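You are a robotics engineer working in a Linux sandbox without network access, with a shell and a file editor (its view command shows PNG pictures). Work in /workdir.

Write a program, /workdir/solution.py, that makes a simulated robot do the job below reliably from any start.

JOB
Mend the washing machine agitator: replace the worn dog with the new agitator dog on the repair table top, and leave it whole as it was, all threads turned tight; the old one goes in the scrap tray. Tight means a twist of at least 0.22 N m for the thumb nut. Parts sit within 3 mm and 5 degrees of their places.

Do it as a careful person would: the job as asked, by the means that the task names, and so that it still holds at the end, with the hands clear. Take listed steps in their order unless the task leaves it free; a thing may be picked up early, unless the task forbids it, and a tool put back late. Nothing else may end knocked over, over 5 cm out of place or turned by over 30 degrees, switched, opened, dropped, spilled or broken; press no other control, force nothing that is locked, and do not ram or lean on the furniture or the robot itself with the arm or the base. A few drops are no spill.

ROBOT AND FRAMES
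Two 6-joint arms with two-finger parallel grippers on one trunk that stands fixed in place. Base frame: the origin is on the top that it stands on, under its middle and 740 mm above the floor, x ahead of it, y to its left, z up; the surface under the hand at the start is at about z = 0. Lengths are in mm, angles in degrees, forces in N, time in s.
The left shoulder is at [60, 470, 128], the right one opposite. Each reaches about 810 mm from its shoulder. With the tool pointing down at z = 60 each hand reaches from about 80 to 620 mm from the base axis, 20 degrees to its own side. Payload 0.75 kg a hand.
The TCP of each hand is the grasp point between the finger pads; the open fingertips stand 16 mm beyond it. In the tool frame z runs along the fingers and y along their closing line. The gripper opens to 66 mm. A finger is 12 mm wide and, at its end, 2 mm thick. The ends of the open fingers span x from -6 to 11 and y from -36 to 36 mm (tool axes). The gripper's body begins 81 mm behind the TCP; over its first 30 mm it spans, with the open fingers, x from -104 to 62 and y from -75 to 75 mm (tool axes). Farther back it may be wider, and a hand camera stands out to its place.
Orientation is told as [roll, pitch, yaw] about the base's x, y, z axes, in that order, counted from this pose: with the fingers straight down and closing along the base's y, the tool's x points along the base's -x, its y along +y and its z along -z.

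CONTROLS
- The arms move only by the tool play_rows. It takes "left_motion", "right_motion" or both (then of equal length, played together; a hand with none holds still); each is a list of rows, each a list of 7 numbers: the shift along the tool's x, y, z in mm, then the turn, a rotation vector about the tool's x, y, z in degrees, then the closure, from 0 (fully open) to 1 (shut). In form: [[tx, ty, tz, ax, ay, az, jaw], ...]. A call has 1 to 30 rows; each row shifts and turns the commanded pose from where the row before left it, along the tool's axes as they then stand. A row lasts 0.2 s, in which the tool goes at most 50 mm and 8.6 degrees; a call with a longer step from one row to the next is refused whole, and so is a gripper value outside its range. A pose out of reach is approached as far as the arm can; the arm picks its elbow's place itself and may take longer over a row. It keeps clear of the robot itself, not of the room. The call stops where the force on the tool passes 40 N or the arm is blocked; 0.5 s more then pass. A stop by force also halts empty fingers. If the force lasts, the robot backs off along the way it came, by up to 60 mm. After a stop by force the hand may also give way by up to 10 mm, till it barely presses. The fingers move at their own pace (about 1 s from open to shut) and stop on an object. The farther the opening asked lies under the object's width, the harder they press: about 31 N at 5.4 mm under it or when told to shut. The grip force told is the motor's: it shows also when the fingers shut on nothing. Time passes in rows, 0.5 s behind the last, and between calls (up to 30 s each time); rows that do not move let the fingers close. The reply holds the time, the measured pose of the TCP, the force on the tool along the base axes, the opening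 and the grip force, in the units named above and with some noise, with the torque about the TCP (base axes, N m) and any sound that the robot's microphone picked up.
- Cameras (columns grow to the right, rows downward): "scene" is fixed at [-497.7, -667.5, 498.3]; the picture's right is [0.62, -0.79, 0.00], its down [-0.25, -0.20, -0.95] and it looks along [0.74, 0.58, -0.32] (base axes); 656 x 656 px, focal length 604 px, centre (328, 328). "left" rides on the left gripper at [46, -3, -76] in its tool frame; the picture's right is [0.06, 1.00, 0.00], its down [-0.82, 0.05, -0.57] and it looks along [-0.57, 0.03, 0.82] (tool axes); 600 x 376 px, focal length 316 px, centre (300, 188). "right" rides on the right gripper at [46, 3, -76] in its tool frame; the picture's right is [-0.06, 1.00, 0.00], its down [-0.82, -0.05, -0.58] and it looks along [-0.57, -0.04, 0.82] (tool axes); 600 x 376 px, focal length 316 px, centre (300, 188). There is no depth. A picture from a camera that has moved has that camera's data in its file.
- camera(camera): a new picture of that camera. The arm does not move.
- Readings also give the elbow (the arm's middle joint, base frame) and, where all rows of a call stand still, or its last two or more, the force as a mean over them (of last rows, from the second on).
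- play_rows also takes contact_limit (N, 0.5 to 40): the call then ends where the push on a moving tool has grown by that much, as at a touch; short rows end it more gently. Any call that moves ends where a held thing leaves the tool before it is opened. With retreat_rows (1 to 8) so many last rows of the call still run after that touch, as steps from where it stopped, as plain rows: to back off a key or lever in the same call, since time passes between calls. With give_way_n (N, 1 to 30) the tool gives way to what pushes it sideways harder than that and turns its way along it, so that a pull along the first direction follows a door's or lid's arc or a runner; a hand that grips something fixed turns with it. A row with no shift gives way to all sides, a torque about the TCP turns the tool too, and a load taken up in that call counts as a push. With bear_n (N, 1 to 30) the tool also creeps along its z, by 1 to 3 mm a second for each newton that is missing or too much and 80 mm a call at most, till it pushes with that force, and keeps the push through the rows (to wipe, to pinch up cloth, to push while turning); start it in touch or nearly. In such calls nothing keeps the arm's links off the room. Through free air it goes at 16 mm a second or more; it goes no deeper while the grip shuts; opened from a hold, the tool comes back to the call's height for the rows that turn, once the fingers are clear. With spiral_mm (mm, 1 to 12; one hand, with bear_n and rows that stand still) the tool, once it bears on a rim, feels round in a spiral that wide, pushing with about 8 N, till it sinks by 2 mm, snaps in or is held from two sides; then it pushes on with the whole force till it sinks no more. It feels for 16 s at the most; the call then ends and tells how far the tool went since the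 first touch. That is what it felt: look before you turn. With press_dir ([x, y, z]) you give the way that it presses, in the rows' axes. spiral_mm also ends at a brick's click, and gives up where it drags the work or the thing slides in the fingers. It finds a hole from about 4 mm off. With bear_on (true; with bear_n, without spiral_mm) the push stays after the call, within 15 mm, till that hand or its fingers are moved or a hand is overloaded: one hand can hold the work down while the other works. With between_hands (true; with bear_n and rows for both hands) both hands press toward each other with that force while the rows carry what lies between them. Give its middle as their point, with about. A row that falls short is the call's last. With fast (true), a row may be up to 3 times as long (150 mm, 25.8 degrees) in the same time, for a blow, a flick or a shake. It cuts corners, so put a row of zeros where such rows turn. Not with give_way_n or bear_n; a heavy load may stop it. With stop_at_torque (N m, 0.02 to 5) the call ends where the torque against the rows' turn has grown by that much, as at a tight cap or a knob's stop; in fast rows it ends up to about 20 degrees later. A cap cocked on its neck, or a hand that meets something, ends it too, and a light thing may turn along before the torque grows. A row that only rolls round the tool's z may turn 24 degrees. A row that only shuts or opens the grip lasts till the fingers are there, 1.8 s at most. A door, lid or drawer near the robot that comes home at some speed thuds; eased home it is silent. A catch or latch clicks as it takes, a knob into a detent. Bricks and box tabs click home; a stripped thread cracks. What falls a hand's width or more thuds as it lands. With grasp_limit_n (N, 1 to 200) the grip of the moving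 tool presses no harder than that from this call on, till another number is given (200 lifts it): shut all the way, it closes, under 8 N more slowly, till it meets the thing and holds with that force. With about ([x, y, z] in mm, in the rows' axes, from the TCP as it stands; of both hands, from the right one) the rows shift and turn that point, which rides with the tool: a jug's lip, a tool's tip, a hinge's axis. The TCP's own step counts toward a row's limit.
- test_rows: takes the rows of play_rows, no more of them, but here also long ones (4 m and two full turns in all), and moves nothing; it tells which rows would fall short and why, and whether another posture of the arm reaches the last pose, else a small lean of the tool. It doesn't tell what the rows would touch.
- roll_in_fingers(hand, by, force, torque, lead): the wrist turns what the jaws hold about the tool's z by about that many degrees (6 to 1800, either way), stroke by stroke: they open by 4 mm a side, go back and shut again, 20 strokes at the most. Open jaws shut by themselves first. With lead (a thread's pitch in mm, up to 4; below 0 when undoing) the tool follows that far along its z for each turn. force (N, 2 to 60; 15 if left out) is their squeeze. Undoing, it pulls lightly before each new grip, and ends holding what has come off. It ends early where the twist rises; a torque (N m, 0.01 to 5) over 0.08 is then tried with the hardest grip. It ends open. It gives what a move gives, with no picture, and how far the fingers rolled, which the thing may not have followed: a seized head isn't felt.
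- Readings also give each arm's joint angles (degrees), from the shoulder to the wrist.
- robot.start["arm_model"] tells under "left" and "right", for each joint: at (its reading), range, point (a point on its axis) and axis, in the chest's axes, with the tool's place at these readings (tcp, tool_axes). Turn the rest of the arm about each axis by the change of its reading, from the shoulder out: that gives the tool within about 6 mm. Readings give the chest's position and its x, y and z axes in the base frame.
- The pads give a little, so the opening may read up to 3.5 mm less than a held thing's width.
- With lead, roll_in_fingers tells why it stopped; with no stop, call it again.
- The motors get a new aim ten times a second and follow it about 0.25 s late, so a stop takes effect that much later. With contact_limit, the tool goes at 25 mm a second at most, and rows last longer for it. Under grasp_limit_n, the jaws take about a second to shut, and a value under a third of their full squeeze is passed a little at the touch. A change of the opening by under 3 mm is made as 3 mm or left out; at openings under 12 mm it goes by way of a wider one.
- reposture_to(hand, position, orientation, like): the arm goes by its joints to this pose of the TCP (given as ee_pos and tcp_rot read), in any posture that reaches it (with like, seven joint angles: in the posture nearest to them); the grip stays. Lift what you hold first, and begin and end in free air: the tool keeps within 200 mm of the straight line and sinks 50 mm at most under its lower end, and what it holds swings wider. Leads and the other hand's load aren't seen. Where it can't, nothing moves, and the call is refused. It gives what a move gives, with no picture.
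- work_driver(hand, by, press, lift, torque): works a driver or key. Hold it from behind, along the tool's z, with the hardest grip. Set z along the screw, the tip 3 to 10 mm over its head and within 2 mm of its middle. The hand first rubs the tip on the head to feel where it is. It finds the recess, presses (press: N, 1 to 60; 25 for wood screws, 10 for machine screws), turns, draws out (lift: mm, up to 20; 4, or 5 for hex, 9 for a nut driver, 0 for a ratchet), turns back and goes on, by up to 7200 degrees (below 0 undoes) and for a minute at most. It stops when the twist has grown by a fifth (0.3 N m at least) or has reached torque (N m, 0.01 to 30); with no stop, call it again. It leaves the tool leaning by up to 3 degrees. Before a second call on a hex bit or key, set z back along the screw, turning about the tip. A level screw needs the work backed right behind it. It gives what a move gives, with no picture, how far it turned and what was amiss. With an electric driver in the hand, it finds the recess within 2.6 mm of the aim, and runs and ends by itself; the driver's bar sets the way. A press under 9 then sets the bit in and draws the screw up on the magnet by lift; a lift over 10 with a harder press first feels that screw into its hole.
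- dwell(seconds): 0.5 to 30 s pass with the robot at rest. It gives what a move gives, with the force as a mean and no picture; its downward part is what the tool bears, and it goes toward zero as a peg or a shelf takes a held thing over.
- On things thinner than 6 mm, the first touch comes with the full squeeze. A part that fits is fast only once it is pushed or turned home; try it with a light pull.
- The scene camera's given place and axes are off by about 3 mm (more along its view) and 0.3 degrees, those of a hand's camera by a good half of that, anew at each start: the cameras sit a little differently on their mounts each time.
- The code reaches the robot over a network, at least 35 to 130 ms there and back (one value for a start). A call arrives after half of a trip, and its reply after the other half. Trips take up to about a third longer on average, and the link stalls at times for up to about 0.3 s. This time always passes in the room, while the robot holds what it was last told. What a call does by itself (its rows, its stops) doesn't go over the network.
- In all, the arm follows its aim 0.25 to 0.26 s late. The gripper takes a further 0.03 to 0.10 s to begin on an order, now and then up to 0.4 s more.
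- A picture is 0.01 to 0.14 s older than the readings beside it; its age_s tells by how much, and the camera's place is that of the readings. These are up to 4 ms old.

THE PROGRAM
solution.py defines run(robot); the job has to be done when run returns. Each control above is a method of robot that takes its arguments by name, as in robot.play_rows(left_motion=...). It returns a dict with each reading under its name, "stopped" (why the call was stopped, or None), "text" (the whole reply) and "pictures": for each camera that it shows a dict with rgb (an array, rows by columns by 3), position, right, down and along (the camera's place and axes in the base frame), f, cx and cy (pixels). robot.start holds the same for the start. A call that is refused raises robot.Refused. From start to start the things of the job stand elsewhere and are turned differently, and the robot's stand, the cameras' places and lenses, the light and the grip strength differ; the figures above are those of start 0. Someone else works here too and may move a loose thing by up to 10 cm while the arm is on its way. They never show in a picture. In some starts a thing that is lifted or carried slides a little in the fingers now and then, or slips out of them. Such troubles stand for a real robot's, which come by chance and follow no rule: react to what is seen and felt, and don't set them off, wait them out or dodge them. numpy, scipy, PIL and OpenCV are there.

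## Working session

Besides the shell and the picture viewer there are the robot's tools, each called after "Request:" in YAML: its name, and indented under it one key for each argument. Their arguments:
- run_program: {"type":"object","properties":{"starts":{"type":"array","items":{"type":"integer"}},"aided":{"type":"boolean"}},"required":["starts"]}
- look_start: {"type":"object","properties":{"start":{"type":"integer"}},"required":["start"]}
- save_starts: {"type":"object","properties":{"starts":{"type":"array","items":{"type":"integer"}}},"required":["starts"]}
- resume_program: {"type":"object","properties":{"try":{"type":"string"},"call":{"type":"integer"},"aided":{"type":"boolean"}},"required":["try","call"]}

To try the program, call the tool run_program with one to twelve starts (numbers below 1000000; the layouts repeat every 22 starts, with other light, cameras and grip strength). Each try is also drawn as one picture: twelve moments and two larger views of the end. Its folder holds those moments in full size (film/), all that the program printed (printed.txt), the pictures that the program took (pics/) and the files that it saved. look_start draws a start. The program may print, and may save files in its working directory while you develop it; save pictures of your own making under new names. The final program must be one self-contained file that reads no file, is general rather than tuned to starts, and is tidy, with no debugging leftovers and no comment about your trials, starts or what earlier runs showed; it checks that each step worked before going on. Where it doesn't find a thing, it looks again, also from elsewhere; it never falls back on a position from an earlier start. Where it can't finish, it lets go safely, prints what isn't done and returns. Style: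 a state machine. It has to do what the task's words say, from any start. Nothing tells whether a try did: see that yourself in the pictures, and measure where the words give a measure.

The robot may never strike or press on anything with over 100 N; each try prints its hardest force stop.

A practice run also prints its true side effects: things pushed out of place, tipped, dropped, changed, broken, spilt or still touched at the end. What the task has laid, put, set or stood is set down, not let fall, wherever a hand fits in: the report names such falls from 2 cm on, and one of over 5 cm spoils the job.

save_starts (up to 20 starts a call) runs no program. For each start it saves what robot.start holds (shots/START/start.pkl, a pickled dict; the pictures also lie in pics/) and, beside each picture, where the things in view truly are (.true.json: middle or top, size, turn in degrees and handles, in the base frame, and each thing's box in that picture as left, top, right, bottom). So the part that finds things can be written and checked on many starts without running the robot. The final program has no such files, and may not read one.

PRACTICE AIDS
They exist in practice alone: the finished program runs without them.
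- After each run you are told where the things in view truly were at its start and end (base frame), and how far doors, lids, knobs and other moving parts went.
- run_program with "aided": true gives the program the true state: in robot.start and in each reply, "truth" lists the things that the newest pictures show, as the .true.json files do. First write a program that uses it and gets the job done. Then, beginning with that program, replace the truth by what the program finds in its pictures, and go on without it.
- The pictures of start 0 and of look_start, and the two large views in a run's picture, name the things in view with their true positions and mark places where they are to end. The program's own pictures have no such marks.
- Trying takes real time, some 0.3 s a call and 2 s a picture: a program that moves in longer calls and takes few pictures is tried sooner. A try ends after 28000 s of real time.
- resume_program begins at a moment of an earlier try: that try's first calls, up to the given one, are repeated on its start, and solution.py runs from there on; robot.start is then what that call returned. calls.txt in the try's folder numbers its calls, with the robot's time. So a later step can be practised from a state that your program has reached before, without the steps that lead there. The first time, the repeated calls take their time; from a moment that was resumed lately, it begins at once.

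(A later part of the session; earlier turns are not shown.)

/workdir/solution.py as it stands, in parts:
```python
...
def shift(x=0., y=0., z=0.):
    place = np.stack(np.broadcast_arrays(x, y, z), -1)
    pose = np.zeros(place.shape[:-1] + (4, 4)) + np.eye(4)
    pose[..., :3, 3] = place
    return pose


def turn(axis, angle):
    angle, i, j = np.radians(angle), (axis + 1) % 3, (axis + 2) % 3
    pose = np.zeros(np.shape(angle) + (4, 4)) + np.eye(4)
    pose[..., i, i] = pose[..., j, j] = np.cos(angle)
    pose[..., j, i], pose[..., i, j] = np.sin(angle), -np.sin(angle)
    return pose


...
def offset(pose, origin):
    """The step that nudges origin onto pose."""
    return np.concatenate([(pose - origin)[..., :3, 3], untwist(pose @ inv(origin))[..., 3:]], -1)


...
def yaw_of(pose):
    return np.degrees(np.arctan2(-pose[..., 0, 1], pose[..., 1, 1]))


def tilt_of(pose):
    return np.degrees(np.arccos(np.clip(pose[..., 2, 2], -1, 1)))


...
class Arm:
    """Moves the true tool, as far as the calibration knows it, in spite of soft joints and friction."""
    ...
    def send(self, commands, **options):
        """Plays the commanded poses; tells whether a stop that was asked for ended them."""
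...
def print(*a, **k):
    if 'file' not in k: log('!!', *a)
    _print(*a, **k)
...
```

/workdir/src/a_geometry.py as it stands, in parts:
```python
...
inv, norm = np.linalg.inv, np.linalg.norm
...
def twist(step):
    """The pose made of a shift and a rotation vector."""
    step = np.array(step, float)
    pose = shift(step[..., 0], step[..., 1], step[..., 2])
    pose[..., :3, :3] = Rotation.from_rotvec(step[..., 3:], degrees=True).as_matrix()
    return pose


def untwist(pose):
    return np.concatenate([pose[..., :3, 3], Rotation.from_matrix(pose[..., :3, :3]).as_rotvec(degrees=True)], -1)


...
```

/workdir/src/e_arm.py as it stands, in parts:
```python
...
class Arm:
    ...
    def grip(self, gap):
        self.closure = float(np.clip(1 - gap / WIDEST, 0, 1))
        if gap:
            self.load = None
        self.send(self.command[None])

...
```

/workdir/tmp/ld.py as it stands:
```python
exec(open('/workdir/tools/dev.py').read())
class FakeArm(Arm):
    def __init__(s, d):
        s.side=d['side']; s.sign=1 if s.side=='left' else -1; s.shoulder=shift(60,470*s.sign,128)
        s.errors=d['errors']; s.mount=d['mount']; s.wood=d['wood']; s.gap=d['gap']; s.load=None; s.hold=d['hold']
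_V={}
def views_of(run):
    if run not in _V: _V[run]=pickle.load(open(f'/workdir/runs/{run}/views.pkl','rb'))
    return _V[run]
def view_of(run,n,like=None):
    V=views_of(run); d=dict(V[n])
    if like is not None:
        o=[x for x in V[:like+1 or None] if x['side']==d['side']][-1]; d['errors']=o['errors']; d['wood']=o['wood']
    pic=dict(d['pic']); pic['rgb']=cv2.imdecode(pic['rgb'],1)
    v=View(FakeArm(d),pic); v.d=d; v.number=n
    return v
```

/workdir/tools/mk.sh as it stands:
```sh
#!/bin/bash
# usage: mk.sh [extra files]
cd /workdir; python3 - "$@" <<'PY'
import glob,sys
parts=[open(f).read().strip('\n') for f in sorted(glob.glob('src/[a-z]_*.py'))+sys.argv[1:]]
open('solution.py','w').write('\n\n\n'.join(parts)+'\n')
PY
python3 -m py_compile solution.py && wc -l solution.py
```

View /workdir/tmp/m.png

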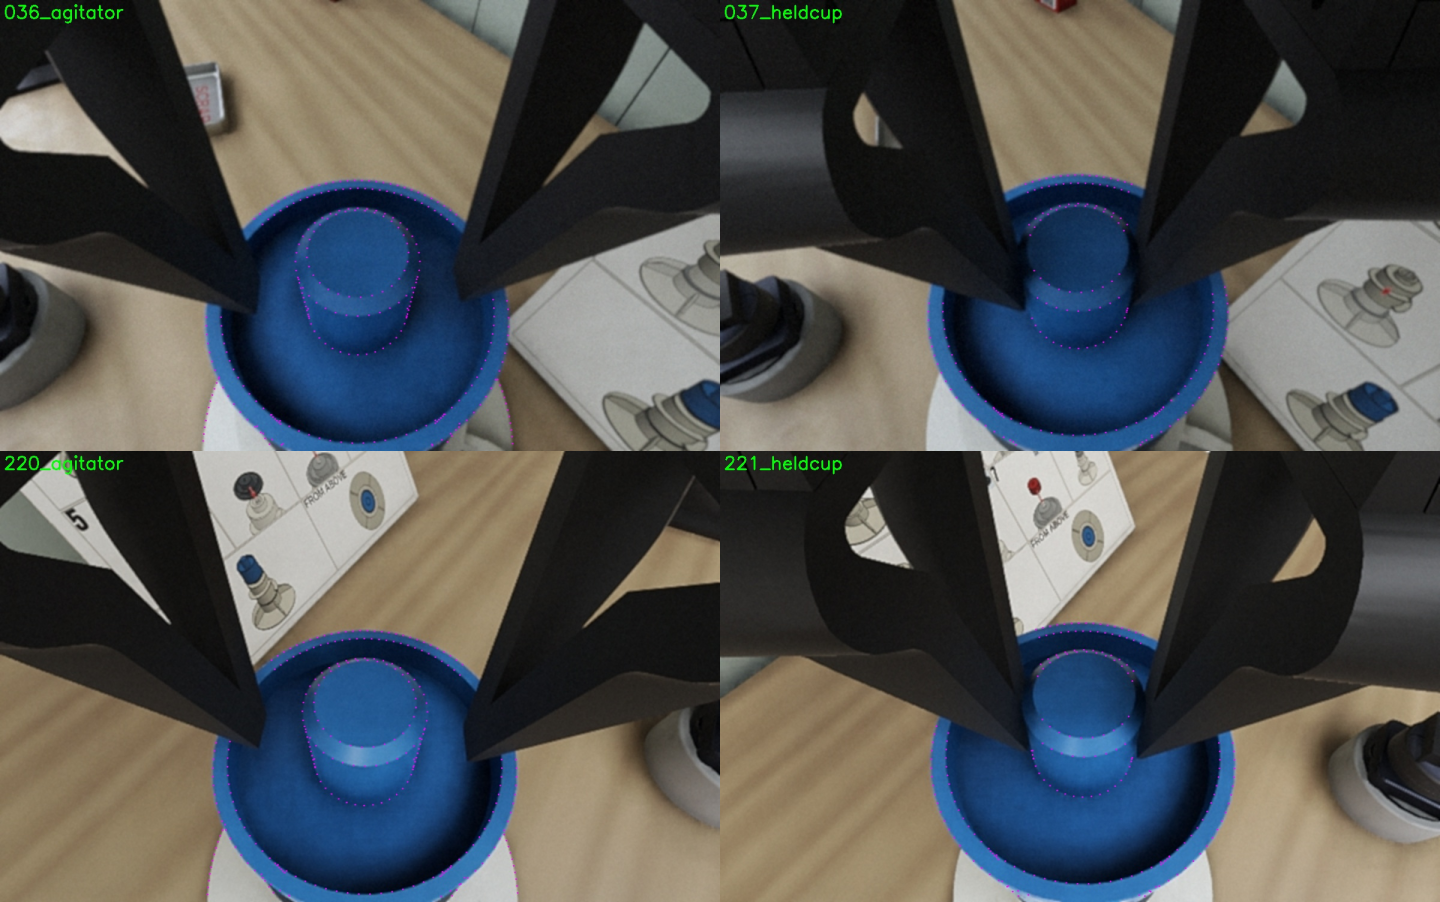

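```bash
cd /workdir && cat > tools/x_base.py <<'E'
import pickle
np.set_printoptions(precision=2, suppress=True, linewidth=200)
_out = open('out.txt', 'w')
def log(*a): print(*a, file=_out, flush=True)
def P(p): return 'None' if p is None else f"({p[0,3]:.1f},{p[1,3]:.1f},{p[2,3]:.1f}|{yaw_of(p):.1f},{min(tilt_of(p),180-tilt_of(p)):.1f})"
class Spy:
    def __init__(s, r): s.r, s.Refused, s.heard, s.start = r, r.Refused, [], dict(r.start)
    def __getattr__(s, n):
        def f(**k):
            r = getattr(s.r, n)(**k); s.last = r
            for line in r['text'].split('\n'):
                if 'heard' in line or 'stopped' in line: log('   >>', line[:150]); s.heard.append(line)
            return r
        return f
def arm_from(robot, run, n):
    d = pickle.load(open(f'/workdir/runs/{run}/views.pkl', 'rb'))[n]
    robot.start['pictures'] = {d['side']: d['pic']}
    a = Arm(robot, d['side']); a.errors, a.mount, a.wood = d['errors'], d['mount'], d['wood']
    return a, d
E
cat > tools/x1.py <<'E'
def run(robot):
    R = Spy(robot); a, d = arm_from(R, '024_start9', 36); a.closure = 1.
    home = a.pose; c0 = a.command
    def st(tag): log(tag, P(a.pose), 'F', R.last['right_force'], 'M', R.last['right_torque'], 'off', offset(a.pose, home))
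    def trial(name, steps):
        log('==', name); R.heard.clear(); base = a.command
        for s in steps:
            a.send((base @ s)[None]); st('  ')
            if any('pop' in h for h in R.heard): break
        popped = any('pop' in h for h in R.heard)
        a.send(np.array([base] * 2)); st(' back')
        if popped:
            a.send(base @ shift(z=np.array([2, 4, 6, 8.]))); st(' press')
            a.send(np.array([base] * 2)); st(' back')
    def about(z, T): return shift(z=z) @ T @ shift(z=-z)
    trial('tilt y about seat', [about(70, turn(1, x)) for x in (2, 4, 6, 8, 10)])
    trial('tilt x about seat', [about(70, turn(0, x)) for x in (2, 4, 6, 8, 10)])
    trial('tilt y about tcp', [turn(1, x) for x in (-2, -4, -6, -8, -10)])
    trial('twist', [turn(2, x) for x in (8, 16, 24)])
    trial('pull', [shift(z=-x) for x in (3, 5, 7, 9, 11, 13)])
    trial('tilt y + pull', [shift(z=-4) @ about(70, turn(1, x)) for x in (0, 2, 4, 6, 8)])
    trial('jerk', [shift(z=-14)])
    r = robot.camera(camera='scene'); log([(o['name'], o.get('centre'), o.get('yaw'), o.get('tilt')) for o in r['truth'] if 'agitator' in o['name'] or 'cup' in o['name']])
E
cat > tools/mkx.sh <<'E'
#!/bin/bash
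cd /workdir; tools/mk.sh tools/x_base.py "$@"
E
chmod +x tools/mkx.sh; cp solution.py tmp/solution_024.py; tools/mkx.sh tools/x1.py; (for i in $(seq 40); do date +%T; ps -eo pid,pcpu,rss,cmd --sort=-rss | head -4 | cut -c1-120; sleep 10; done > tmp/ps.txt 2>&1 &)
```

```text
1647 solution.py
```

Request:
resume_program:
  try: "024_start9"
  call: 112
  aided: true

```text
start 9: the program crashed; ended at 267 s after 6 calls; force stops 0; side effects: ag cup is still touched; picture: runs/025_start9/film.png
truly, at the start (base frame, mm): agitator base middle [197.0, -115.0, 105.0], turned -95.0 degrees; thrust ring middle [197.0, -115.0, 57.0], turned -95.0 degrees; agitator dog middle [200.0, -362.0, 11.0], turned -146.0 degrees; auger sleeve middle [197.0, -115.0, 108.0], turned -95.0 degrees; retainer plate middle [197.0, -115.0, 166.0], turned -95.0 degrees; softener cup middle [197.0, -115.0, 198.0], turned -95.0 degrees; scrap top [212.0, 225.0, 4.0], turned -107.0 degrees; leaflet middle [443.0, -407.0, 133.0], turned -87.0 degrees; washer parts box middle [530.0, 420.0, 40.0], turned -78.0 degrees; scrap tray middle [212.0, 225.0, 11.0], turned -107.0 degrees
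truly, at the end (base frame, mm): agitator base middle [207.0, -187.0, 105.0], turned -94.0 degrees; thrust ring middle [207.0, -187.0, 57.0], turned -94.0 degrees; agitator dog middle [200.0, -362.0, 11.0], turned -146.0 degrees; auger sleeve middle [207.0, -187.0, 108.0], turned -94.0 degrees; retainer plate middle [207.0, -187.0, 166.0], turned -94.0 degrees; softener cup middle [207.0, -187.0, 198.0], turned -94.0 degrees; scrap top [212.0, 225.0, 4.0], turned -107.0 degrees; leaflet middle [443.0, -407.0, 133.0], turned -87.0 degrees; washer parts box middle [530.0, 420.0, 40.0], turned -78.0 degrees; scrap tray middle [212.0, 225.0, 11.0], turned -107.0 degrees
Traceback (most recent call last):
  File "solution.py", line 1640, in run
    trial('tilt y about seat', [about(70, turn(1, x)) for x in (2, 4, 6, 8, 10)])
    ~~~~~^^^^^^^^^^^^^^^^^^^^^^^^^^^^^^^^^^^^^^^^^^^^^^^^^^^^^^^^^^^^^^^^^^^^^^^^
  File "solution.py", line 1635, in trial
    a.send(np.array([base] * 2)); st(' back')
    ~~~~~~^^^^^^^^^^^^^^^^^^^^^^
  File "solution.py", line 558, in send
    reply = self.robot.play_rows(**{self.side + '_motion': rows[first:first + 30]}, **options)
  File "solution.py", line 1613, in f
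    r = getattr(s.r, n)(**k); s.last = r
Refused: row 1 steps farther than a row can; nothing moved
```

```bash
cd /workdir && cat runs/025_start9/out.txt; grep -c . tmp/ps.txt; grep -i "python\|robot" tmp/ps.txt | tail -4
```

```text
== tilt y about seat
   (206.2,-194.0,232.0|60.1,2.0) F [-2.3, -4.6, 0.6] M [0.24, -0.09, -0.05] off [ 0.1   0.28 -0.03 -1.62  0.83  0.02]
   (206.4,-193.7,232.1|60.0,4.5) F [-3.5, -6.5, -0.6] M [0.18, -0.03, 0.0] off [ 0.3   0.56  0.07 -3.82  2.05 -0.04]
   (207.2,-191.0,232.2|60.0,6.3) F [-4.0, -6.7, -0.2] M [0.1, -0.23, -0.13] off [ 1.13  3.24  0.16 -5.27  3.13 -0.02]
   (208.5,-188.3,232.2|60.2,8.6) F [-4.6, -7.0, 0.0] M [-0.03, -0.34, -0.05] off [ 2.46  5.93  0.19 -7.09  4.56  0.2 ]
   (209.2,-186.7,232.2|60.3,10.4) F [-4.8, -7.7, -0.3] M [0.21, -0.04, 0.02] off [ 3.09  7.61  0.17 -8.65  5.46  0.33]
200
```

```bash
cd /workdir && cat > tools/x1.py <<'E'
def run(robot):
    R = Spy(robot); a, d = arm_from(R, '024_start9', 36); a.closure = 1.
    home = a.pose; c0 = a.command
    def st(tag): log(tag, P(a.pose), 'F', R.last['right_force'], 'M', R.last['right_torque'], 'off', offset(a.pose, home))
    def back(base):
        u = untwist(inv(a.command) @ base); a.send(a.command @ twist(u * np.array([.25, .5, .75, 1, 1])[:, None]))
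    def trial(name, steps, **k):
        log('==', name); R.heard.clear(); base = a.command
        for s in steps:
            a.send((base @ s).reshape(-1, 4, 4), **k); st('  ')
            if any('pop' in h for h in R.heard): break
        popped = any('pop' in h for h in R.heard)
        back(base); st(' back')
        if popped:
            a.send(base @ shift(z=np.array([2, 4, 6, 8.]))); st(' press')
            back(base); st(' back')
    def about(z, T): return shift(z=z) @ T @ shift(z=-z)
    trial('pull', [shift(z=-x) for x in (3, 5, 7, 9, 11, 13, 15)])
    trial('tilt x about seat', [about(70, turn(0, x)) for x in (2, 4, 6, 8)])
    trial('tilt x about tcp', [turn(0, x) for x in (-2, -4, -6, -8)])
    trial('twist', [turn(2, x) for x in (8, 16, 8, 0, -8)])
    trial('jerk', [shift(z=-16)])
    trial('jerk down up', [shift(z=np.array([8, 8, -20, -20]))])
    trial('shake y', [shift(y=np.array([8, -8, 8, -8, 0]))])
    for i in range(3):
        log('== regrip'); R.heard.clear(); a.grip(54); a.send((a.command @ shift(y=[0, 2, -3][i]))[None]); a.grip(0); st('  ')
        if R.heard: b = a.command; a.send(b @ shift(z=np.array([2, 4, 6, 8.]))); back(b)
    r = robot.camera(camera='scene'); log([(o['name'], o.get('centre'), o.get('yaw'), o.get('tilt')) for o in r['truth'] if 'agitator' in o['name'] or 'cup' in o['name']])
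E
tools/mkx.sh tools/x1.py
```

```text
1652 solution.py
```

Request:
resume_program:
  try: "024_start9"
  call: 112
  aided: true

```text
start 9: the program ran to its end; ended at 305 s after 40 calls; force stops 0; side effects: ag cup is still touched; picture: runs/026_start9/film.png
truly, at the start (base frame, mm): agitator base middle [197.0, -115.0, 105.0], turned -95.0 degrees; thrust ring middle [197.0, -115.0, 57.0], turned -95.0 degrees; agitator dog middle [200.0, -362.0, 11.0], turned -146.0 degrees; auger sleeve middle [197.0, -115.0, 108.0], turned -95.0 degrees; retainer plate middle [197.0, -115.0, 166.0], turned -95.0 degrees; softener cup middle [197.0, -115.0, 198.0], turned -95.0 degrees; scrap top [212.0, 225.0, 4.0], turned -107.0 degrees; leaflet middle [443.0, -407.0, 133.0], turned -87.0 degrees; washer parts box middle [530.0, 420.0, 40.0], turned -78.0 degrees; scrap tray middle [212.0, 225.0, 11.0], turned -107.0 degrees
truly, at the end (base frame, mm): agitator base middle [204.0, -193.0, 105.0], turned -96.0 degrees; thrust ring middle [204.0, -193.0, 57.0], turned -96.0 degrees; agitator dog middle [200.0, -362.0, 11.0], turned -146.0 degrees; auger sleeve middle [204.0, -193.0, 108.0], turned -96.0 degrees; retainer plate middle [204.0, -193.0, 166.0], turned -96.0 degrees; softener cup middle [204.0, -193.0, 198.0], turned -96.0 degrees; scrap top [212.0, 225.0, 4.0], turned -107.0 degrees; leaflet middle [443.0, -407.0, 133.0], turned -87.0 degrees; washer parts box middle [530.0, 420.0, 40.0], turned -78.0 degrees; scrap tray middle [212.0, 225.0, 11.0], turned -107.0 degrees
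```

```bash
cd /workdir && cat runs/026_start9/out.txt | cut -c1-170
```

```text
== pull
   (206.0,-194.5,232.0|60.0,0.3) F [-0.5, -0.6, -8.7] M [0.34, 0.02, 0.01] off [-0.1  -0.2   0.   -0.08  0.06  0.  ]
   (205.3,-196.2,232.2|60.0,0.8) F [-2.1, -3.8, -14.6] M [0.34, 0.0, 0.05] off [-0.83 -1.89  0.21 -0.56  0.25 -0.09]
   (204.7,-197.1,232.1|60.0,1.2) F [-2.2, -5.8, -15.2] M [0.24, -0.02, 0.02] off [-1.34 -2.8   0.12 -0.95  0.39 -0.09]
   (204.0,-198.0,232.5|60.0,1.6) F [-3.6, -6.2, -17.2] M [0.12, -0.05, -0.01] off [-2.05 -3.69  0.53 -1.28  0.61 -0.08]
   (204.4,-197.8,233.7|60.0,1.7) F [-2.7, -6.4, -18.0] M [0.05, -0.03, 0.01] off [-1.65 -3.48  1.73 -1.37  0.66 -0.08]
   (204.3,-197.9,234.7|60.0,1.9) F [-2.8, -5.8, -16.6] M [0.11, -0.04, 0.02] off [-1.75 -3.67  2.64 -1.53  0.77 -0.07]
   (204.4,-197.8,237.6|60.0,1.9) F [-3.8, -6.5, -18.5] M [0.06, -0.03, 0.09] off [-1.73 -3.55  5.54 -1.53  0.77 -0.07]
 back (205.9,-194.7,232.1|60.1,0.7) F [2.1, 3.4, 2.0] M [-0.28, 0.14, 0.06] off [-0.21 -0.4   0.11 -0.47  0.19  0.01]
== tilt x about seat
   (205.6,-194.3,232.3|59.9,1.7) F [2.3, -1.0, 0.8] M [0.38, 0.6, 0.16] off [-0.45 -0.08  0.24 -1.18 -1.39 -0.19]
   (204.8,-194.4,232.7|59.6,3.5) F [2.2, -2.7, -1.9] M [0.5, 0.7, 0.02] off [-1.29 -0.15  0.68 -2.04 -3.01 -0.49]
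   (203.0,-193.4,233.2|59.5,5.5) F [1.0, -5.8, -3.1] M [0.58, 0.74, 0.08] off [-3.1   0.87  1.21 -3.02 -4.78 -0.59]
   (201.0,-192.7,233.8|59.4,7.4) F [1.9, -6.3, -2.1] M [0.6, 0.82, 0.1] off [-5.11  1.61  1.75 -3.79 -6.45 -0.61]
 back (201.2,-191.5,231.1|60.8,0.8) F [-0.3, 5.2, 0.1] M [-0.35, -0.28, -0.07] off [-4.93  2.78 -0.9  -0.7  -0.15  0.71]
== tilt x about tcp
   (202.4,-191.2,231.3|60.8,1.9) F [-0.4, 5.9, 1.7] M [-0.49, -0.47, -0.15] off [-3.69  3.07 -0.72  0.61  1.65  0.79]
   (202.9,-190.7,231.5|60.5,3.4) F [-0.5, 6.2, 1.3] M [-0.57, -0.66, -0.06] off [-3.22  3.53 -0.56  1.53  2.85  0.48]
   (204.1,-191.4,232.0|60.6,5.3) F [0.6, 6.0, 0.2] M [-0.56, -0.77, -0.03] off [-1.97  2.91  0.02  2.59  4.45  0.57]
   (204.3,-191.4,232.3|60.7,7.2) F [0.6, 6.1, 1.5] M [-0.67, -0.83, 0.02] off [-1.81  2.9   0.29  3.81  5.93  0.67]
 back (203.9,-191.8,231.4|60.6,0.9) F [-0.6, 1.5, -4.0] M [0.38, 0.31, 0.12] off [-2.18  2.43 -0.58  0.7   0.51  0.59]
== twist
   (203.7,-194.2,231.6|53.1,0.5) F [0.0, -1.5, -1.1] M [0.29, 0.31, 0.46] off [-2.39  0.11 -0.39 -0.13  0.28 -6.9 ]
   (203.6,-194.2,231.7|45.1,0.5) F [-1.1, -2.9, -6.9] M [0.32, 0.12, 0.38] off [ -2.49   0.1   -0.29  -0.21   0.29 -14.9 ]
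   (204.2,-194.6,231.7|51.2,0.5) F [-2.3, -1.8, -6.0] M [0.07, 0.03, -0.41] off [-1.9  -0.3  -0.29 -0.21  0.21 -8.8 ]
   (204.6,-194.6,231.5|59.0,0.5) F [-1.6, -3.2, -5.4] M [0.11, 0.03, -0.37] off [-1.5  -0.29 -0.49 -0.21  0.25 -1.  ]
   (204.9,-194.8,231.5|67.2,0.5) F [-1.7, -0.1, -6.3] M [0.06, 0.04, -0.34] off [-1.21 -0.5  -0.49 -0.26  0.2   7.2 ]
 back (205.0,-194.2,231.5|60.6,0.4) F [-0.3, 0.3, -2.8] M [0.1, 0.22, 0.23] off [-1.1   0.1  -0.49 -0.16  0.11  0.6 ]
== jerk
   (203.9,-198.0,239.8|60.1,1.8) F [-2.7, -6.7, -17.6] M [0.12, -0.03, 0.08] off [-2.22 -3.74  7.83 -1.56  0.55  0.04]
 back (205.3,-194.5,231.5|60.1,0.9) F [1.7, 2.3, 2.1] M [-0.14, 0.27, 0.08] off [-0.8  -0.21 -0.48 -0.7   0.22  0.01]
== jerk down up
   (203.7,-197.7,242.3|60.1,1.8) F [-2.5, -6.7, -17.8] M [0.1, -0.06, 0.03] off [-2.4  -3.41 10.34 -1.45  0.72  0.04]
 back (205.5,-194.7,231.4|60.1,0.9) F [1.3, 1.7, 1.7] M [-0.17, 0.25, 0.02] off [-0.61 -0.41 -0.58 -0.64  0.3   0.01]
== shake y
   (205.7,-194.8,231.4|60.2,0.8) F [-0.4, 1.2, 0.5] M [-0.35, -0.12, 0.06] off [-0.41 -0.5  -0.58 -0.5   0.33  0.21]
 back (205.7,-194.8,231.4|60.2,0.8) F [-0.4, -0.3, 0.7] M [-0.36, -0.05, 0.08] off [-0.41 -0.5  -0.58 -0.5   0.33  0.21]
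== regrip
   (206.0,-193.5,232.6|60.2,0.2) F [0.2, 2.6, -1.2] M [0.04, -0.01, 0.01] off [-0.09  0.81  0.6   0.14  0.03  0.2 ]
== regrip
   (206.0,-193.2,232.7|60.1,0.0) F [2.3, 1.4, 0.1] M [0.1, -0.01, 0.11] off [-0.08  1.1   0.69  0.11 -0.19  0.1 ]
== regrip
   (205.6,-194.0,232.8|60.1,0.2) F [-2.3, -0.6, 0.3] M [0.06, -0.08, -0.05] off [-0.48  0.3   0.79 -0.11 -0.17  0.1 ]
[('agitator base', [204.0, -193.0, 105.0], -96.0, 0), ('agitator dog', [200.0, -362.0, 11.0], -146.0, 0), ('softener cup', [204.0, -193.0, 198.0], -96.0, 0)]
```

```bash
cd /workdir && grep -l -i "pop\|snap" runs/0[012]*/*.txt; for f in $(grep -l -i "heard" runs/0[01]*/*.txt runs/02[01]*/*.txt); do echo "#### $f"; grep -B7 -A5 -i "heard" $f | cut -c1-200 | head -70; done
```

```text
runs/009_start0/out.txt
runs/021_start0/out.txt
runs/024_start10/out.txt
runs/024_start9/out.txt
#### runs/009_start0/out.txt
t=13.6 [199.2 -99.4 231.2] [-0.1  0.2 59.8] err [ 0.18 -0.38 -0.81] dq [-0.01  0.11  0.02 -0.07  0.12  0.17] dir [ 1 -1  1 -1  1  1] F [3.3 4.7 0.9] [0.04, 0.03, 0.08] gap 52.1 0.1 
t=14.8 [198.4 -99.8 231.7] [-0.1  0.3 59.8] err [-0.62 -0.79 -0.31] dq [ 0.07  0.05  0.   -0.05  0.3   0.25] dir [ 1 -1  1  1 -1 -1] F [ 2.1  3.3 -0.7] [0.02, -0.02, -0.05] gap 52.1 0.0 
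t=16.0 [199.4 -99.2 232.8] [ 0.2 -0.3 60.3] err [ 0.38 -0.17  0.81] dq [-0.12 -0.2   0.11  0.12 -0.2  -0.44] dir [-1 -1  1  1 -1 -1] F [2.2 6.5 2. ] [-0.05, -0.02, -0.08] gap 52.1 0.0 
t=17.2 [198.2 -98.9 233.3] [-0.1 -0.4 59.8] err [-0.83  0.14  1.33] dq [ 0.21 -0.26  0.09 -0.18 -0.18  0.38] dir [ 1  1 -1 -1  1  1] F [-0.3 -2.9 -2.3] [0.02, 0.07, 0.05] gap 52.1 0.1 
t=18.4 [198.2 -98.7 233.4] [ 0.2 -0.4 59.8] err [-0.83  0.33  1.42] dq [ 0.07 -0.27  0.08  0.11 -0.22  0.26] dir [-1  1 -1  1  1 -1] F [-3.  -4.7 -2.2] [0.03, -0.07, -0.06] gap 52.1 0.1 
t=19.8 [197.7 -98.9 233.8] [ 0.2  0.2 59.9] grip F [-4.2 -8.  -0.3] [0.29, 0.03, -0.06] gap 27.9 30.7 
t=21.4 [198.  -98.3 233.8] [ 0.3  0.  60.1] dwell F [-1.9 -1.5  1.5] [-0.21, 0.03, -0.04] gap 27.9 31.0 
   >> ['heard: pop']
t=24.3 [200.5 -99.2 299.3] [-0.1  0.2 59.9] err [ 1.48 -0.22 -0.72] dq [-0.19  0.22 -0.16 -0.04  0.19 -0.11] dir [-1  1 -1 -1  1  1] F [-2.4 -6.6 -4.5] [0.09, -0.04, 0.06] gap 27.9 30.5 
t=25.9 [200.7 -99.1 299.4] [ 0.   0.1 59.9] dwell F [-3.  -5.2 -5.1] [0.03, -0.06, 0.04] gap 27.9 30.7 
    agitator base [200.0, -99.0, 105.0] [220.0, 220.0, 210.0] -104.0 0 [0.0, 210.0]
    softener cup [202.0, -100.0, 263.0] [84.0, 84.0, 73.0] -104.0 0 [227.0, 300.0]
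t=29.0 [ 215.9 -389.7  300.3] [-0.3  0.  30.4] err [0.93 0.27 0.33] dq [ 0.24  0.19 -0.18 -0.28 -0.01 -0.25] dir [-1 -1  1 -1  1 -1] F [1.8 3.  2.7] [0.03, 0.0, -0.04] gap 27.9 31.1 
#### runs/021_start0/out.txt
t=7.9 [199.2 -99.2 254.4] [ 0.1 29.9 -0.1] settled 0 [ 0.17 -0.16 -0.65  0.08 -0.14 -0.13] F [ 0.3  1.5 -0.2] [0.02, 0.03, 0.0] gap 56.0 0.0 
t=10.0 [199.  -99.1 230. ] [ 0.1 30.1  0.3] err [-0.04 -0.15 -0.05] dq [-0.03  0.05 -0.03  0.07  0.11 -0.26] F [-0.9 -0.9 -1.8] [0.07, -0.04, -0.03] gap 56.0 0.1 
t=10.0 [199.  -99.1 230. ] [ 0.1 30.1  0.3] settled 0 [-0.04 -0.15 -0.05  0.06  0.12  0.24] F [-0.9 -0.9 -1.8] [0.07, -0.04, -0.03] gap 56.0 0.1 
t=11.5 [199.3 -98.6 229.8] [ 0.3 30.   0.3] grip F [-3.2 -2.1 -0.9] [0.19, -0.04, -0.06] gap 27.9 31.2 
    agitator base [199.0, -100.0, 105.0] [220.0, 220.0, 210.0] -104.0 0 [0.0, 210.0]
    softener cup [199.0, -100.0, 198.0] [84.0, 84.0, 73.0] -104.0 0 [161.0, 234.0]
t=14.4 [222.  -97.1 229.8] [ 0.2 30.6  1.1] err [-6.97  1.92 -0.21] dq [ 0.75 -0.11  0.41  0.54  0.02 -0.29] F [-4.9 -1.8 -0.6] [0.05, 0.07, -0.01] gap 27.9 31.0 
   >> ['heard: pop']
    agitator base [221.0, -98.0, 105.0] [220.0, 220.0, 210.0] -104.0 0 [0.0, 210.0]
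    softener cup [222.0, -99.0, 198.0] [84.0, 84.0, 73.0] -103.0 0 [161.0, 235.0]
t=17.1 [263.3 -96.3 229.5] [-0.2 30.3  0.7] err [-5.72  2.71 -0.54] dq [0.81 0.09 0.04 0.11 0.15 0.1 ] F [-7.6 -3.5 -1.1] [0.06, 0.04, -0.05] gap 27.9 31.2 
    agitator base [263.0, -98.0, 105.0] [220.0, 220.0, 210.0] -104.0 0 [0.0, 210.0]
    softener cup [264.0, -99.0, 198.0] [84.0, 84.0, 73.0] -104.0 0 [161.0, 234.0]
--
t=27.8 [ 207.9 -154.1  230.1] [-0.3 29.2 -1.6] err [ 8.94 -5.09  0.09] dq [-1.31 -0.27  0.08 -0.79 -0.1   0.11] F [ 4.9 -0.8  2.3] [-0.1, 0.04, 0.02] gap 27.9 30.6 
    agitator base [209.0, -156.0, 105.0] [220.0, 220.0, 210.0] -104.0 0 [0.0, 210.0]
    softener cup [208.0, -155.0, 198.0] [84.0, 84.0, 73.0] -106.0 1 [161.0, 235.0]
t=30.0 [ 202.5 -104.2  230.1] [-0.8 29.9 -0.9] err [ 3.47 -5.25  0.06] dq [-0.64 -0.32  0.44 -0.41  0.47  0.06] F [-1.7 -7.1 -0.9] [-0.02, 0.04, 0.02] gap 27.9 31.7 
    agitator base [203.0, -107.0, 105.0] [220.0, 220.0, 210.0] -103.0 0 [0.0, 210.0]
    softener cup [203.0, -106.0, 198.0] [84.0, 84.0, 73.0] -105.0 1 [160.0, 235.0]
t=32.2 [ 202.3 -104.8  230.3] [-0.9 30.  -0.9] grip F [-1.4 -2.4 -1.4] [0.08, -0.04, 0.01] gap 55.9 0.0 
   >> ['heard: snap']
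t=34.9 [197.1 -98.3 289.1] [ 0.  30.2  0.4] err [-1.85  0.73 -0.88] dq [ 0.24  0.02  0.2   0.09 -0.1  -0.2 ] F [-2.  -1.8 -1.4] [0.06, -0.09, 0.05] gap 55.9 0.1 
    agitator base [203.0, -107.0, 105.0] [220.0, 220.0, 210.0] -103.0 0 [0.0, 210.0]
    softener cup [203.0, -106.0, 197.0] [84.0, 84.0, 73.0] -105.0 0 [161.0, 234.0]
t=37.4 [ 203.  -106.8  269.4] [ 0.   0.1 -0. ] err [-0.02  0.22 -0.62] dq [-0.04  0.04  0.07  0.11 -0.09  0.02] F [0.2 1.5 0.6] [-0.05, 0.06, 0.02] gap 55.9 0.0 
t=39.6 [ 203.3 -105.4  232.1] [ 0.1  0.1 -0. ] err [0.28 1.61 0.06] dq [-0.02  0.27 -0.36  0.13  0.02  0.02] F [2.3 5.2 2.1] [-0.06, 0.09, -0.03] gap 55.9 0.0 
--
t=47.1 [ 202.1 -106.9  231.9] [-0.1  0.2  0.1] err [-0.9   0.09 -4.05] dq [ 0.05  0.02  0.75  0.15 -0.62 -0.02] F [ -2.1  -1.8 -10.2] [0.28, -0.1, 0.03] gap 27.9 30.7 
    agitator base [202.0, -109.0, 105.0] [220.0, 220.0, 210.0] -103.0 0 [0.0, 210.0]
    softener cup [202.0, -108.0, 197.0] [84.0, 84.0, 73.0] -105.0 0 [161.0, 234.0]
t=48.0 [ 202.1 -107.   231.9] [-0.2  0.2  0.1] err [-0.9  -0.01 -5.05] dq [ 0.06  0.05  0.9   0.12 -0.71 -0.01] F [ -2.5  -4.5 -13.9] [0.42, -0.17, 0.06] gap 27.9 31.2 
    agitator base [202.0, -109.0, 105.0] [220.0, 220.0, 210.0] -103.0 0 [0.0, 210.0]
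    softener cup [202.0, -108.0, 197.0] [84.0, 84.0, 73.0] -105.0 0 [161.0, 234.0]
t=49.0 [ 202.6 -108.2  236.8] [-0.3  0.2 -0. ] err [-0.36 -1.17 -1.15] dq [-0.06 -0.02  0.25  0.09  0.11 -0.01] F [-2.1 -0.9 -3.4] [0.04, 0.04, 0.02] gap 27.9 31.1 
   >> ['heard: pop']
    agitator base [202.0, -110.0, 105.0] [220.0, 220.0, 210.0] -103.0 0 [0.0, 210.0]
    softener cup [203.0, -109.0, 202.0] [84.0, 84.0, 73.0] -105.0 0 [166.0, 239.0]
t=49.9 [ 202.4 -108.   237.4] [-0.3  0.1  0.1] err [-0.57 -0.97 -1.65] dq [ 0.03 -0.03  0.35 -0.01 -0.02 -0.03] F [-3.5 -6.7 -2.9] [0.05, 0.05, 0.09] gap 27.9 30.9 
    agitator base [202.0, -110.0, 105.0] [220.0, 220.0, 210.0] -103.0 0 [0.0, 210.0]
    softener cup [203.0, -109.0, 203.0] [84.0, 84.0, 73.0] -105.0 0 [166.0, 239.0]
--
t=70.8 [ 202.3 -108.3  233.6] [-0.1  0.1 -0. ] err [-0.67 -1.3   2.56] dq [-0.01 -0.19 -0.24  0.06  0.55  0.02] F [-0.9 -2.9  6.6] [-0.2, 0.2, 0.03] gap 27.9 30.8 
    softener cup [203.0, -110.0, 199.0] [84.0, 84.0, 73.0] -105.0 0 [162.0, 236.0]
t=71.8 [ 202.3 -108.3  233.5] [-0.1 -0.  -0. ] err [-0.67 -1.3   3.47] dq [ 0.04 -0.21 -0.39 -0.03  0.68  0.07] F [-1.4 -0.7  9.8] [-0.3, 0.24, 0.01] gap 27.9 30.7 
    softener cup [203.0, -110.0, 199.0] [84.0, 84.0, 73.0] -105.0 0 [162.0, 236.0]
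t=72.7 [ 202.4 -108.2  233.4] [-0.1  0.1 -0. ] err [-0.57 -1.2   4.36] dq [-0.02 -0.15 -0.63  0.06  0.9   0.01] F [ 0.1 -0.4 12.1] [-0.45, 0.14, -0.06] gap 27.9 31.2 
    softener cup [203.0, -109.0, 199.0] [84.0, 84.0, 73.0] -105.0 0 [162.0, 235.0]
t=73.6 [ 202.1 -108.6  232.9] [ 0.1 -0.  -0. ] err [-0.86 -1.61  4.88] dq [ 0.01 -0.4  -0.41  0.03  0.7   0.04] F [-1.9 -1.  10.5] [-0.47, 0.15, 0.01] gap 27.9 30.8 
   >> ['heard: snap']
    softener cup [202.0, -110.0, 198.0] [84.0, 84.0, 73.0] -105.0 0 [161.0, 234.0]
t=74.5 [ 202.1 -108.6  232.5] [ 0.1 -0.   0.1] err [-0.86 -1.61  5.48] dq [ 0.02 -0.4  -0.53  0.03  0.82 -0.06] F [-0.8 -0.4 13.6] [-0.51, 0.24, 0.04] gap 27.9 30.5 
    softener cup [202.0, -110.0, 198.0] [84.0, 84.0, 73.0] -105.0 0 [161.0, 234.0]
t=75.4 [ 202.1 -108.6  232.4] [ 0.3 -0.1  0.1] err [-0.86 -1.61  6.39] dq [ 0.03 -0.55 -0.51  0.01  0.73 -0.05] F [ 0.7  0.7 13.5] [-0.49, 0.23, 0.14] gap 27.9 31.3 
    softener cup [202.0, -110.0, 198.0] [84.0, 84.0, 73.0] -105.0 0 [161.0, 234.0]
```

```bash
cd /workdir && cat > tools/x2.py <<'E'
def run(robot):
    R = Spy(robot); a, d = arm_from(R, '024_start9', 26); a.closure = 1 - 54 / 66
    home = a.pose
    def st(tag): log(tag, P(a.pose), 'F', R.last['right_force'], 'M', R.last['right_torque'], 'off', offset(a.pose, home), a.gap)
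    def truth():
        r = robot.camera(camera='right'); log('   ', [(o['name'], o.get('centre'), o.get('yaw'), o.get('tilt'), o.get('foot_top_z')) for o in r['truth'] if 'base' in o['name'] or 'cup' in o['name']])
    def up(base, z): return inv(a.shoulder) @ shift(z=z) @ a.shoulder @ base
    def pull(n=(3, 5, 7, 9, 11, 13)):
        R.heard.clear(); base = a.command
        for z in n:
            a.send(up(base, z)[None]); st(f'  pull {z}')
            if R.heard: break
        truth(); a.send(np.array([base] * 2)); st(' back')
    def press(n):
        R.heard.clear(); base = a.command
        for z in n:
            a.send(up(base, -z)[None]); st(f'  press {z}')
            if R.heard: break
        a.send(np.array([base] * 2)); st(' back'); truth()
    def gentle():
        for g in (40, 36, 33, 30): a.grip(g)
        a.grip(0); st('gripped')
    gentle(); pull(); press((2, 4, 6, 8, 10))
    log('again, same grip'); pull(); press((2, 4, 6, 8, 10))
    log('again, new grip'); a.grip(54); gentle(); pull(); press((10,))
    log('again, after hard press'); a.grip(54); gentle(); pull()
E
tools/mkx.sh tools/x2.py
```

```text
1650 solution.py
```

Request:
resume_program:
  try: "024_start9"
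  call: 72
  aided: true

```text
start 9: the program ran to its end; ended at 240 s after 62 calls; force stops 0; side effects: ag cup is still touched; picture: runs/027_start9/film.png
truly, at the start (base frame, mm): agitator base middle [197.0, -115.0, 105.0], turned -95.0 degrees; thrust ring middle [197.0, -115.0, 57.0], turned -95.0 degrees; agitator dog middle [200.0, -362.0, 11.0], turned -146.0 degrees; auger sleeve middle [197.0, -115.0, 108.0], turned -95.0 degrees; retainer plate middle [197.0, -115.0, 166.0], turned -95.0 degrees; softener cup middle [197.0, -115.0, 198.0], turned -95.0 degrees; scrap top [212.0, 225.0, 4.0], turned -107.0 degrees; leaflet middle [443.0, -407.0, 133.0], turned -87.0 degrees; washer parts box middle [530.0, 420.0, 40.0], turned -78.0 degrees; scrap tray middle [212.0, 225.0, 11.0], turned -107.0 degrees
truly, at the end (base frame, mm): agitator base middle [197.0, -115.0, 105.0], turned -95.0 degrees; thrust ring middle [197.0, -115.0, 57.0], turned -95.0 degrees; agitator dog middle [200.0, -362.0, 11.0], turned -146.0 degrees; auger sleeve middle [197.0, -115.0, 108.0], turned -95.0 degrees; retainer plate middle [197.0, -115.0, 166.0], turned -95.0 degrees; softener cup middle [197.0, -114.0, 202.0], turned -95.0 degrees; scrap top [212.0, 225.0, 4.0], turned -107.0 degrees; leaflet middle [443.0, -407.0, 133.0], turned -87.0 degrees; scrap tray middle [212.0, 225.0, 11.0], turned -107.0 degrees; washer parts box middle [530.0, 420.0, 40.0], turned -78.0 degrees
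```

```bash
cd /workdir && cat runs/027_start9/out.txt | cut -c1-190
```

```text
gripped (200.8,-118.6,233.7|135.2,10.0) F [0.5, 0.1, 1.0] M [0.0, -0.03, -0.06] off [-0.21 -0.79  0.21 -0.13  0.15  0.04] 28.1
  pull 3 (200.7,-118.8,233.7|135.2,9.9) F [-1.6, -1.9, -6.5] M [0.38, -0.3, -0.1] off [-0.32 -0.99  0.21 -0.27  0.15  0.05] 28.1
   >> heard: pop
  pull 5 (199.7,-119.4,236.9|135.3,10.0) F [-1.0, -3.9, -4.1] M [0.04, -0.07, -0.02] off [-1.32 -1.66  3.41 -0.33  0.37  0.2 ] 28.1
    [('agitator base', [197.0, -115.0, 105.0], -95.0, 0, [0.0, 210.0]), ('softener cup', [196.0, -116.0, 201.0], -94.0, 0, [164.0, 238.0])]
 back (200.4,-118.6,236.5|135.2,10.1) F [2.1, 1.7, 2.9] M [-0.15, 0.03, 0.02] off [-0.61 -0.77  3.01 -0.12  0.29  0.06] 28.1
  press 2 (200.2,-118.6,235.2|135.2,10.1) F [0.4, 0.7, 2.8] M [-0.27, 0.04, -0.03] off [-0.81 -0.78  1.71 -0.12  0.29  0.06] 28.1
  press 4 (200.2,-118.6,234.8|135.2,10.2) F [1.8, 2.5, 8.1] M [-0.35, 0.15, -0.05] off [-0.81 -0.78  1.31  0.02  0.28  0.04] 28.1
  press 6 (200.1,-118.7,234.8|135.2,10.3) F [1.6, 1.9, 9.4] M [-0.46, 0.2, 0.04] off [-0.91 -0.87  1.31  0.16  0.27  0.02] 28.1
  press 8 (200.1,-119.0,234.7|135.0,10.4) F [0.1, 0.2, 11.5] M [-0.46, 0.15, -0.04] off [-0.92 -1.18  1.19  0.5   0.05 -0.16] 28.1
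  press 10 (199.9,-119.1,234.5|135.0,10.5) F [1.5, -0.7, 12.6] M [-0.44, 0.16, -0.05] off [-1.12 -1.28  0.98  0.64  0.04 -0.18] 28.1
 back (199.8,-119.5,235.4|135.2,10.3) F [-2.0, -4.4, -4.0] M [0.1, -0.06, -0.05] off [-1.23 -1.67  1.91  0.1   0.35  0.03] 28.1
    [('agitator base', [197.0, -115.0, 105.0], -95.0, 0, [0.0, 210.0]), ('softener cup', [196.0, -116.0, 199.0], -95.0, 0, [163.0, 236.0])]
again, same grip
  pull 3 (199.7,-119.8,237.7|135.2,10.3) F [-1.7, -4.1, -3.8] M [0.13, -0.01, -0.04] off [-1.33 -2.05  4.21  0.1   0.35  0.04] 28.1
  pull 5 (200.0,-119.1,239.8|135.3,10.2) F [-3.0, -5.3, -4.1] M [0.02, -0.06, 0.02] off [-1.01 -1.34  6.32 -0.04  0.36  0.17] 28.1
  pull 7 (199.5,-119.5,241.7|135.3,10.2) F [-2.5, -4.8, -3.7] M [0.03, -0.01, 0.04] off [-1.51 -1.72  8.22 -0.11  0.43  0.19] 28.1
  pull 9 (199.5,-119.7,242.1|135.5,10.2) F [-2.5, -5.1, -4.5] M [0.09, 0.0, 0.01] off [-1.51 -1.91  8.62 -0.17  0.5   0.31] 28.1
  pull 11 (199.9,-119.1,245.8|135.5,10.2) F [-2.8, -5.8, -3.5] M [0.05, -0.03, 0.06] off [-1.09 -1.29 12.32 -0.04  0.35  0.38] 28.1
  pull 13 (199.7,-119.5,247.0|135.5,10.2) F [-2.1, -4.7, -4.9] M [0.07, -0.04, 0.05] off [-1.3  -1.68 13.52 -0.11  0.43  0.4 ] 28.1
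    [('agitator base', [197.0, -115.0, 105.0], -95.0, 0, [0.0, 210.0]), ('softener cup', [196.0, -116.0, 211.0], -95.0, 0, [174.0, 248.0])]
 back (200.6,-118.0,238.1|135.2,10.3) F [1.8, 0.6, 3.0] M [-0.13, 0.09, 0.07] off [-0.4  -0.25  4.62  0.1   0.35  0.04] 28.1
  press 2 (200.2,-118.3,235.7|135.2,10.3) F [0.2, 0.7, 2.5] M [-0.26, 0.12, -0.02] off [-0.81 -0.47  2.22  0.09  0.35  0.04] 28.1
  press 4 (200.3,-118.2,234.8|135.1,10.3) F [0.4, 0.8, 6.8] M [-0.27, 0.21, -0.02] off [-0.71 -0.37  1.32  0.09  0.35 -0.07] 28.1
  press 6 (200.2,-118.3,234.7|135.0,10.4) F [1.2, 1.8, 9.6] M [-0.47, 0.26, -0.02] off [-0.81 -0.47  1.21  0.3   0.27 -0.1 ] 28.1
  press 8 (200.0,-118.6,234.6|135.0,10.5) F [0.5, 0.9, 11.2] M [-0.49, 0.17, 0.0] off [-1.01 -0.78  1.09  0.57  0.11 -0.16] 28.1
  press 10 (199.8,-119.0,234.4|134.9,10.6) F [1.8, 0.4, 13.2] M [-0.46, 0.18, -0.07] off [-1.22 -1.18  0.88  0.78  0.03 -0.2 ] 28.1
 back (199.6,-119.2,235.0|135.1,10.4) F [-2.5, -4.9, -2.1] M [0.11, 0.02, -0.01] off [-1.42 -1.37  1.51  0.23  0.34 -0.09] 28.1
    [('agitator base', [197.0, -115.0, 105.0], -95.0, 0, [0.0, 210.0]), ('softener cup', [196.0, -116.0, 199.0], -95.0, 0, [162.0, 236.0])]
again, new grip
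gripped (200.8,-118.8,234.8|135.0,10.2) F [-0.7, -1.4, 0.4] M [0.06, 0.05, 0.01] off [-0.21 -0.98  1.29  0.22  0.06 -0.12] 28.3
  pull 3 (200.6,-119.4,236.1|135.2,10.1) F [-2.1, -4.2, -3.8] M [0.11, 0.02, 0.06] off [-0.42 -1.57  2.6   0.01  0.14  0.02] 28.3
  pull 5 (200.6,-119.6,238.7|135.3,10.0) F [-2.0, -4.3, -3.8] M [0.09, -0.02, 0.07] off [-0.42 -1.86  5.2  -0.06  0.07  0.13] 28.3
  pull 7 (200.6,-119.9,240.0|135.3,10.0) F [-2.5, -5.2, -4.7] M [0.1, 0.01, 0.06] off [-0.42 -2.14  6.5  -0.13  0.15  0.15] 28.3
  pull 9 (200.4,-119.8,242.1|135.3,10.0) F [-2.1, -5.5, -4.4] M [0.1, 0.01, 0.1] off [-0.61 -2.03  8.6  -0.13  0.15  0.16] 28.3
  pull 11 (200.5,-120.1,243.0|135.2,9.9) F [-2.5, -3.7, -5.0] M [0.07, 0.02, 0.04] off [-0.51 -2.32  9.5  -0.27  0.15  0.08] 28.3
  pull 13 (200.4,-120.1,246.9|135.3,10.0) F [-2.4, -5.3, -4.7] M [0.07, -0.01, 0.07] off [-0.6  -2.29 13.4  -0.13  0.15  0.17] 28.3
    [('agitator base', [197.0, -115.0, 105.0], -95.0, 0, [0.0, 210.0]), ('softener cup', [196.0, -116.0, 211.0], -95.0, 1, [174.0, 249.0])]
 back (201.1,-118.3,236.6|134.9,10.1) F [2.3, 1.9, 2.0] M [-0.13, 0.07, 0.01] off [ 0.1  -0.48  3.1   0.14 -0.01 -0.21] 28.3
  press 10 (200.6,-119.4,234.1|134.8,10.4) F [0.8, 0.4, 12.8] M [-0.39, 0.11, -0.02] off [-0.42 -1.59  0.56  0.82 -0.32 -0.35] 28.3
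 back (200.5,-119.6,234.6|134.9,10.2) F [-1.9, -3.8, -3.3] M [0.2, -0.06, -0.03] off [-0.53 -1.78  1.08  0.28 -0.01 -0.24] 28.3
    [('agitator base', [197.0, -115.0, 105.0], -95.0, 0, [0.0, 210.0]), ('softener cup', [196.0, -116.0, 199.0], -95.0, 0, [163.0, 236.0])]
again, after hard press
gripped (200.0,-120.5,235.5|135.2,10.0) F [-1.2, -4.6, -0.1] M [0.08, 0.03, 0.02] off [-0.94 -2.68  1.98  0.    0.    0.  ] 28.3
  pull 3 (200.2,-120.3,237.1|135.2,9.9) F [-1.4, -4.5, -1.8] M [0.09, -0.01, 0.05] off [-0.73 -2.47  3.59 -0.21  0.08  0.04] 28.3
  pull 5 (200.3,-120.6,239.4|135.3,9.9) F [-1.3, -4.4, -3.2] M [-0.02, -0.05, -0.02] off [-0.63 -2.85  5.89 -0.2   0.08  0.15] 28.3
  pull 7 (200.2,-120.2,241.1|135.3,10.0) F [-3.0, -5.2, -4.5] M [0.06, -0.11, -0.01] off [-0.82 -2.43  7.6  -0.13  0.15  0.15] 28.3
  pull 9 (199.9,-120.6,242.9|135.3,10.0) F [-2.7, -4.5, -3.7] M [0.04, -0.09, -0.05] off [-1.12 -2.82  9.4  -0.19  0.22  0.17] 28.3
  pull 11 (200.0,-120.1,245.4|135.4,10.0) F [-2.4, -4.9, -5.0] M [0.05, -0.1, 0.03] off [-1.01 -2.3  11.91 -0.19  0.22  0.28] 28.3
  pull 13 (199.9,-120.4,246.3|135.4,9.9) F [-1.6, -4.9, -4.6] M [0.05, -0.09, 0.0] off [-1.11 -2.6  12.81 -0.33  0.23  0.3 ] 28.3
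    [('agitator base', [197.0, -115.0, 105.0], -95.0, 0, [0.0, 210.0]), ('softener cup', [196.0, -116.0, 210.0], -95.0, 0, [173.0, 247.0])]
 back (201.1,-118.9,238.3|135.2,10.1) F [0.6, 0.4, 2.5] M [-0.16, 0.08, -0.06] off [ 0.09 -1.16  4.8   0.01  0.14  0.03] 28.3
```

```bash
cd /workdir && cat > tmp/t2.py <<'E'
exec(open('/workdir/tmp/ld.py').read())
V=views_of('024_start9')
for n in (25,26,27,28,35,36,37,38):
    if n<len(V): print(n,V[n]['call'],[(k,o.get('centre'),o.get('foot_top_z'),o.get('yaw'),o.get('tilt')) for k,o in V[n]['truth'].items() if 'cup' in k or 'base' in k or 'retain' in k])
print(V[27]['truth'].get('softener cup'))
E
python3 tmp/t2.py; sed -n 70,84p runs/024_start9/calls.txt | tr '\n' ';'; cat runs/024_start9/printed.txt | head
```

```text
25 65 [('agitator base', [197.0, -115.0, 105.0], [0.0, 210.0], -95.0, 0), ('retainer plate', [197.0, -115.0, 166.0], [156.0, 176.0], -95.0, 0), ('softener cup', [197.0, -115.0, 198.0], [161.0, 234.0], -95.0, 0)]
26 71 [('agitator base', [197.0, -115.0, 105.0], [0.0, 210.0], -95.0, 0), ('retainer plate', [197.0, -115.0, 166.0], [156.0, 176.0], -95.0, 0), ('softener cup', [197.0, -115.0, 198.0], [161.0, 234.0], -95.0, 0)]
27 83 [('agitator base', [205.0, -193.0, 105.0], [0.0, 210.0], -94.0, 0), ('retainer plate', [205.0, -193.0, 166.0], [156.0, 176.0], -94.0, 0), ('softener cup', [205.0, -193.0, 198.0], [161.0, 234.0], -93.0, 0)]
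28 86 [('agitator base', [205.0, -193.0, 105.0], [0.0, 210.0], -94.0, 0), ('retainer plate', [205.0, -193.0, 166.0], [156.0, 176.0], -94.0, 0), ('softener cup', [205.0, -193.0, 198.0], [161.0, 234.0], -93.0, 0)]
35 103 [('agitator base', [205.0, -193.0, 105.0], [0.0, 210.0], -94.0, 0), ('retainer plate', [205.0, -193.0, 166.0], [156.0, 176.0], -94.0, 0), ('softener cup', [205.0, -193.0, 198.0], [161.0, 234.0], -93.0, 0)]
36 109 [('agitator base', [205.0, -193.0, 105.0], [0.0, 210.0], -94.0, 0), ('retainer plate', [205.0, -193.0, 166.0], [156.0, 176.0], -94.0, 0), ('softener cup', [205.0, -193.0, 198.0], [161.0, 234.0], -93.0, 0)]
37 115 [('agitator base', [203.0, -196.0, 155.0], [48.0, 263.0], -93.0, 1), ('retainer plate', [203.0, -196.0, 216.0], [205.0, 227.0], -93.0, 1), ('softener cup', [203.0, -195.0, 248.0], [210.0, 285.0], -93.0, 1)]
{'name': 'softener cup', 'centre': [205.0, -193.0, 198.0], 'size': [84.0, 84.0, 73.0], 'yaw': -93.0, 'tilt': 0, 'foot_top_z': [161.0, 234.0]}
70 185.9 s play_rows;71 186.0 s camera;72 187.6 s play_rows;73 188.8 s play_rows;74 191.7 s play_rows;75 192.7 s play_rows;76 193.5 s play_rows;77 194.5 s play_rows;78 195.3 s play_rows;79 197.2 s play_rows;80 198.0 s play_rows;81 199.2 s play_rows;82 201.7 s play_rows;83 201.8 s camera;84 202.9 s play_rows;While trying to take off the cup: the right arm was stopped: stopped in row 10 (right hand): the force on the tool passed its limit at 45 N (the readings are from after the stop); the commanded pose is now the measured one.
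While trying to take off the cup: the right arm was stopped: stopped in row 3 (right hand): the force on the tool passed its limit at 51 N (the readings are from after the stop); the commanded pose is now the measured one.
While trying to take off the cup: the right arm was stopped: stopped in row 3 (right hand): the force on the tool passed its limit at 51 N (the readings are from after the stop); the commanded pose is now the measured one.
While trying to take off the cup: the right arm was stopped: stopped in row 3 (right hand): the force on the tool passed its limit at 56 N (the readings are from after the stop); the commanded pose is now the measured one.
While trying to take off the cup: the right arm was stopped: stopped in row 4 (right hand): the force on the tool passed its limit at 54 N (the readings are from after the stop); the commanded pose is now the measured one.
While trying to take off the cup: the right arm was stopped: stopped in row 4 (right hand): the force on the tool passed its limit at 54 N (the readings are from after the stop); the commanded pose is now the measured one.
Not done: take off the cup; unscrew the nut; take off the retainer; take off the sleeve; put the worn dog in the scrap tray; set in the new dog; put on the sleeve; put on the retainer; screw the nut tight; press on the cup; slide the agitator back.
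```

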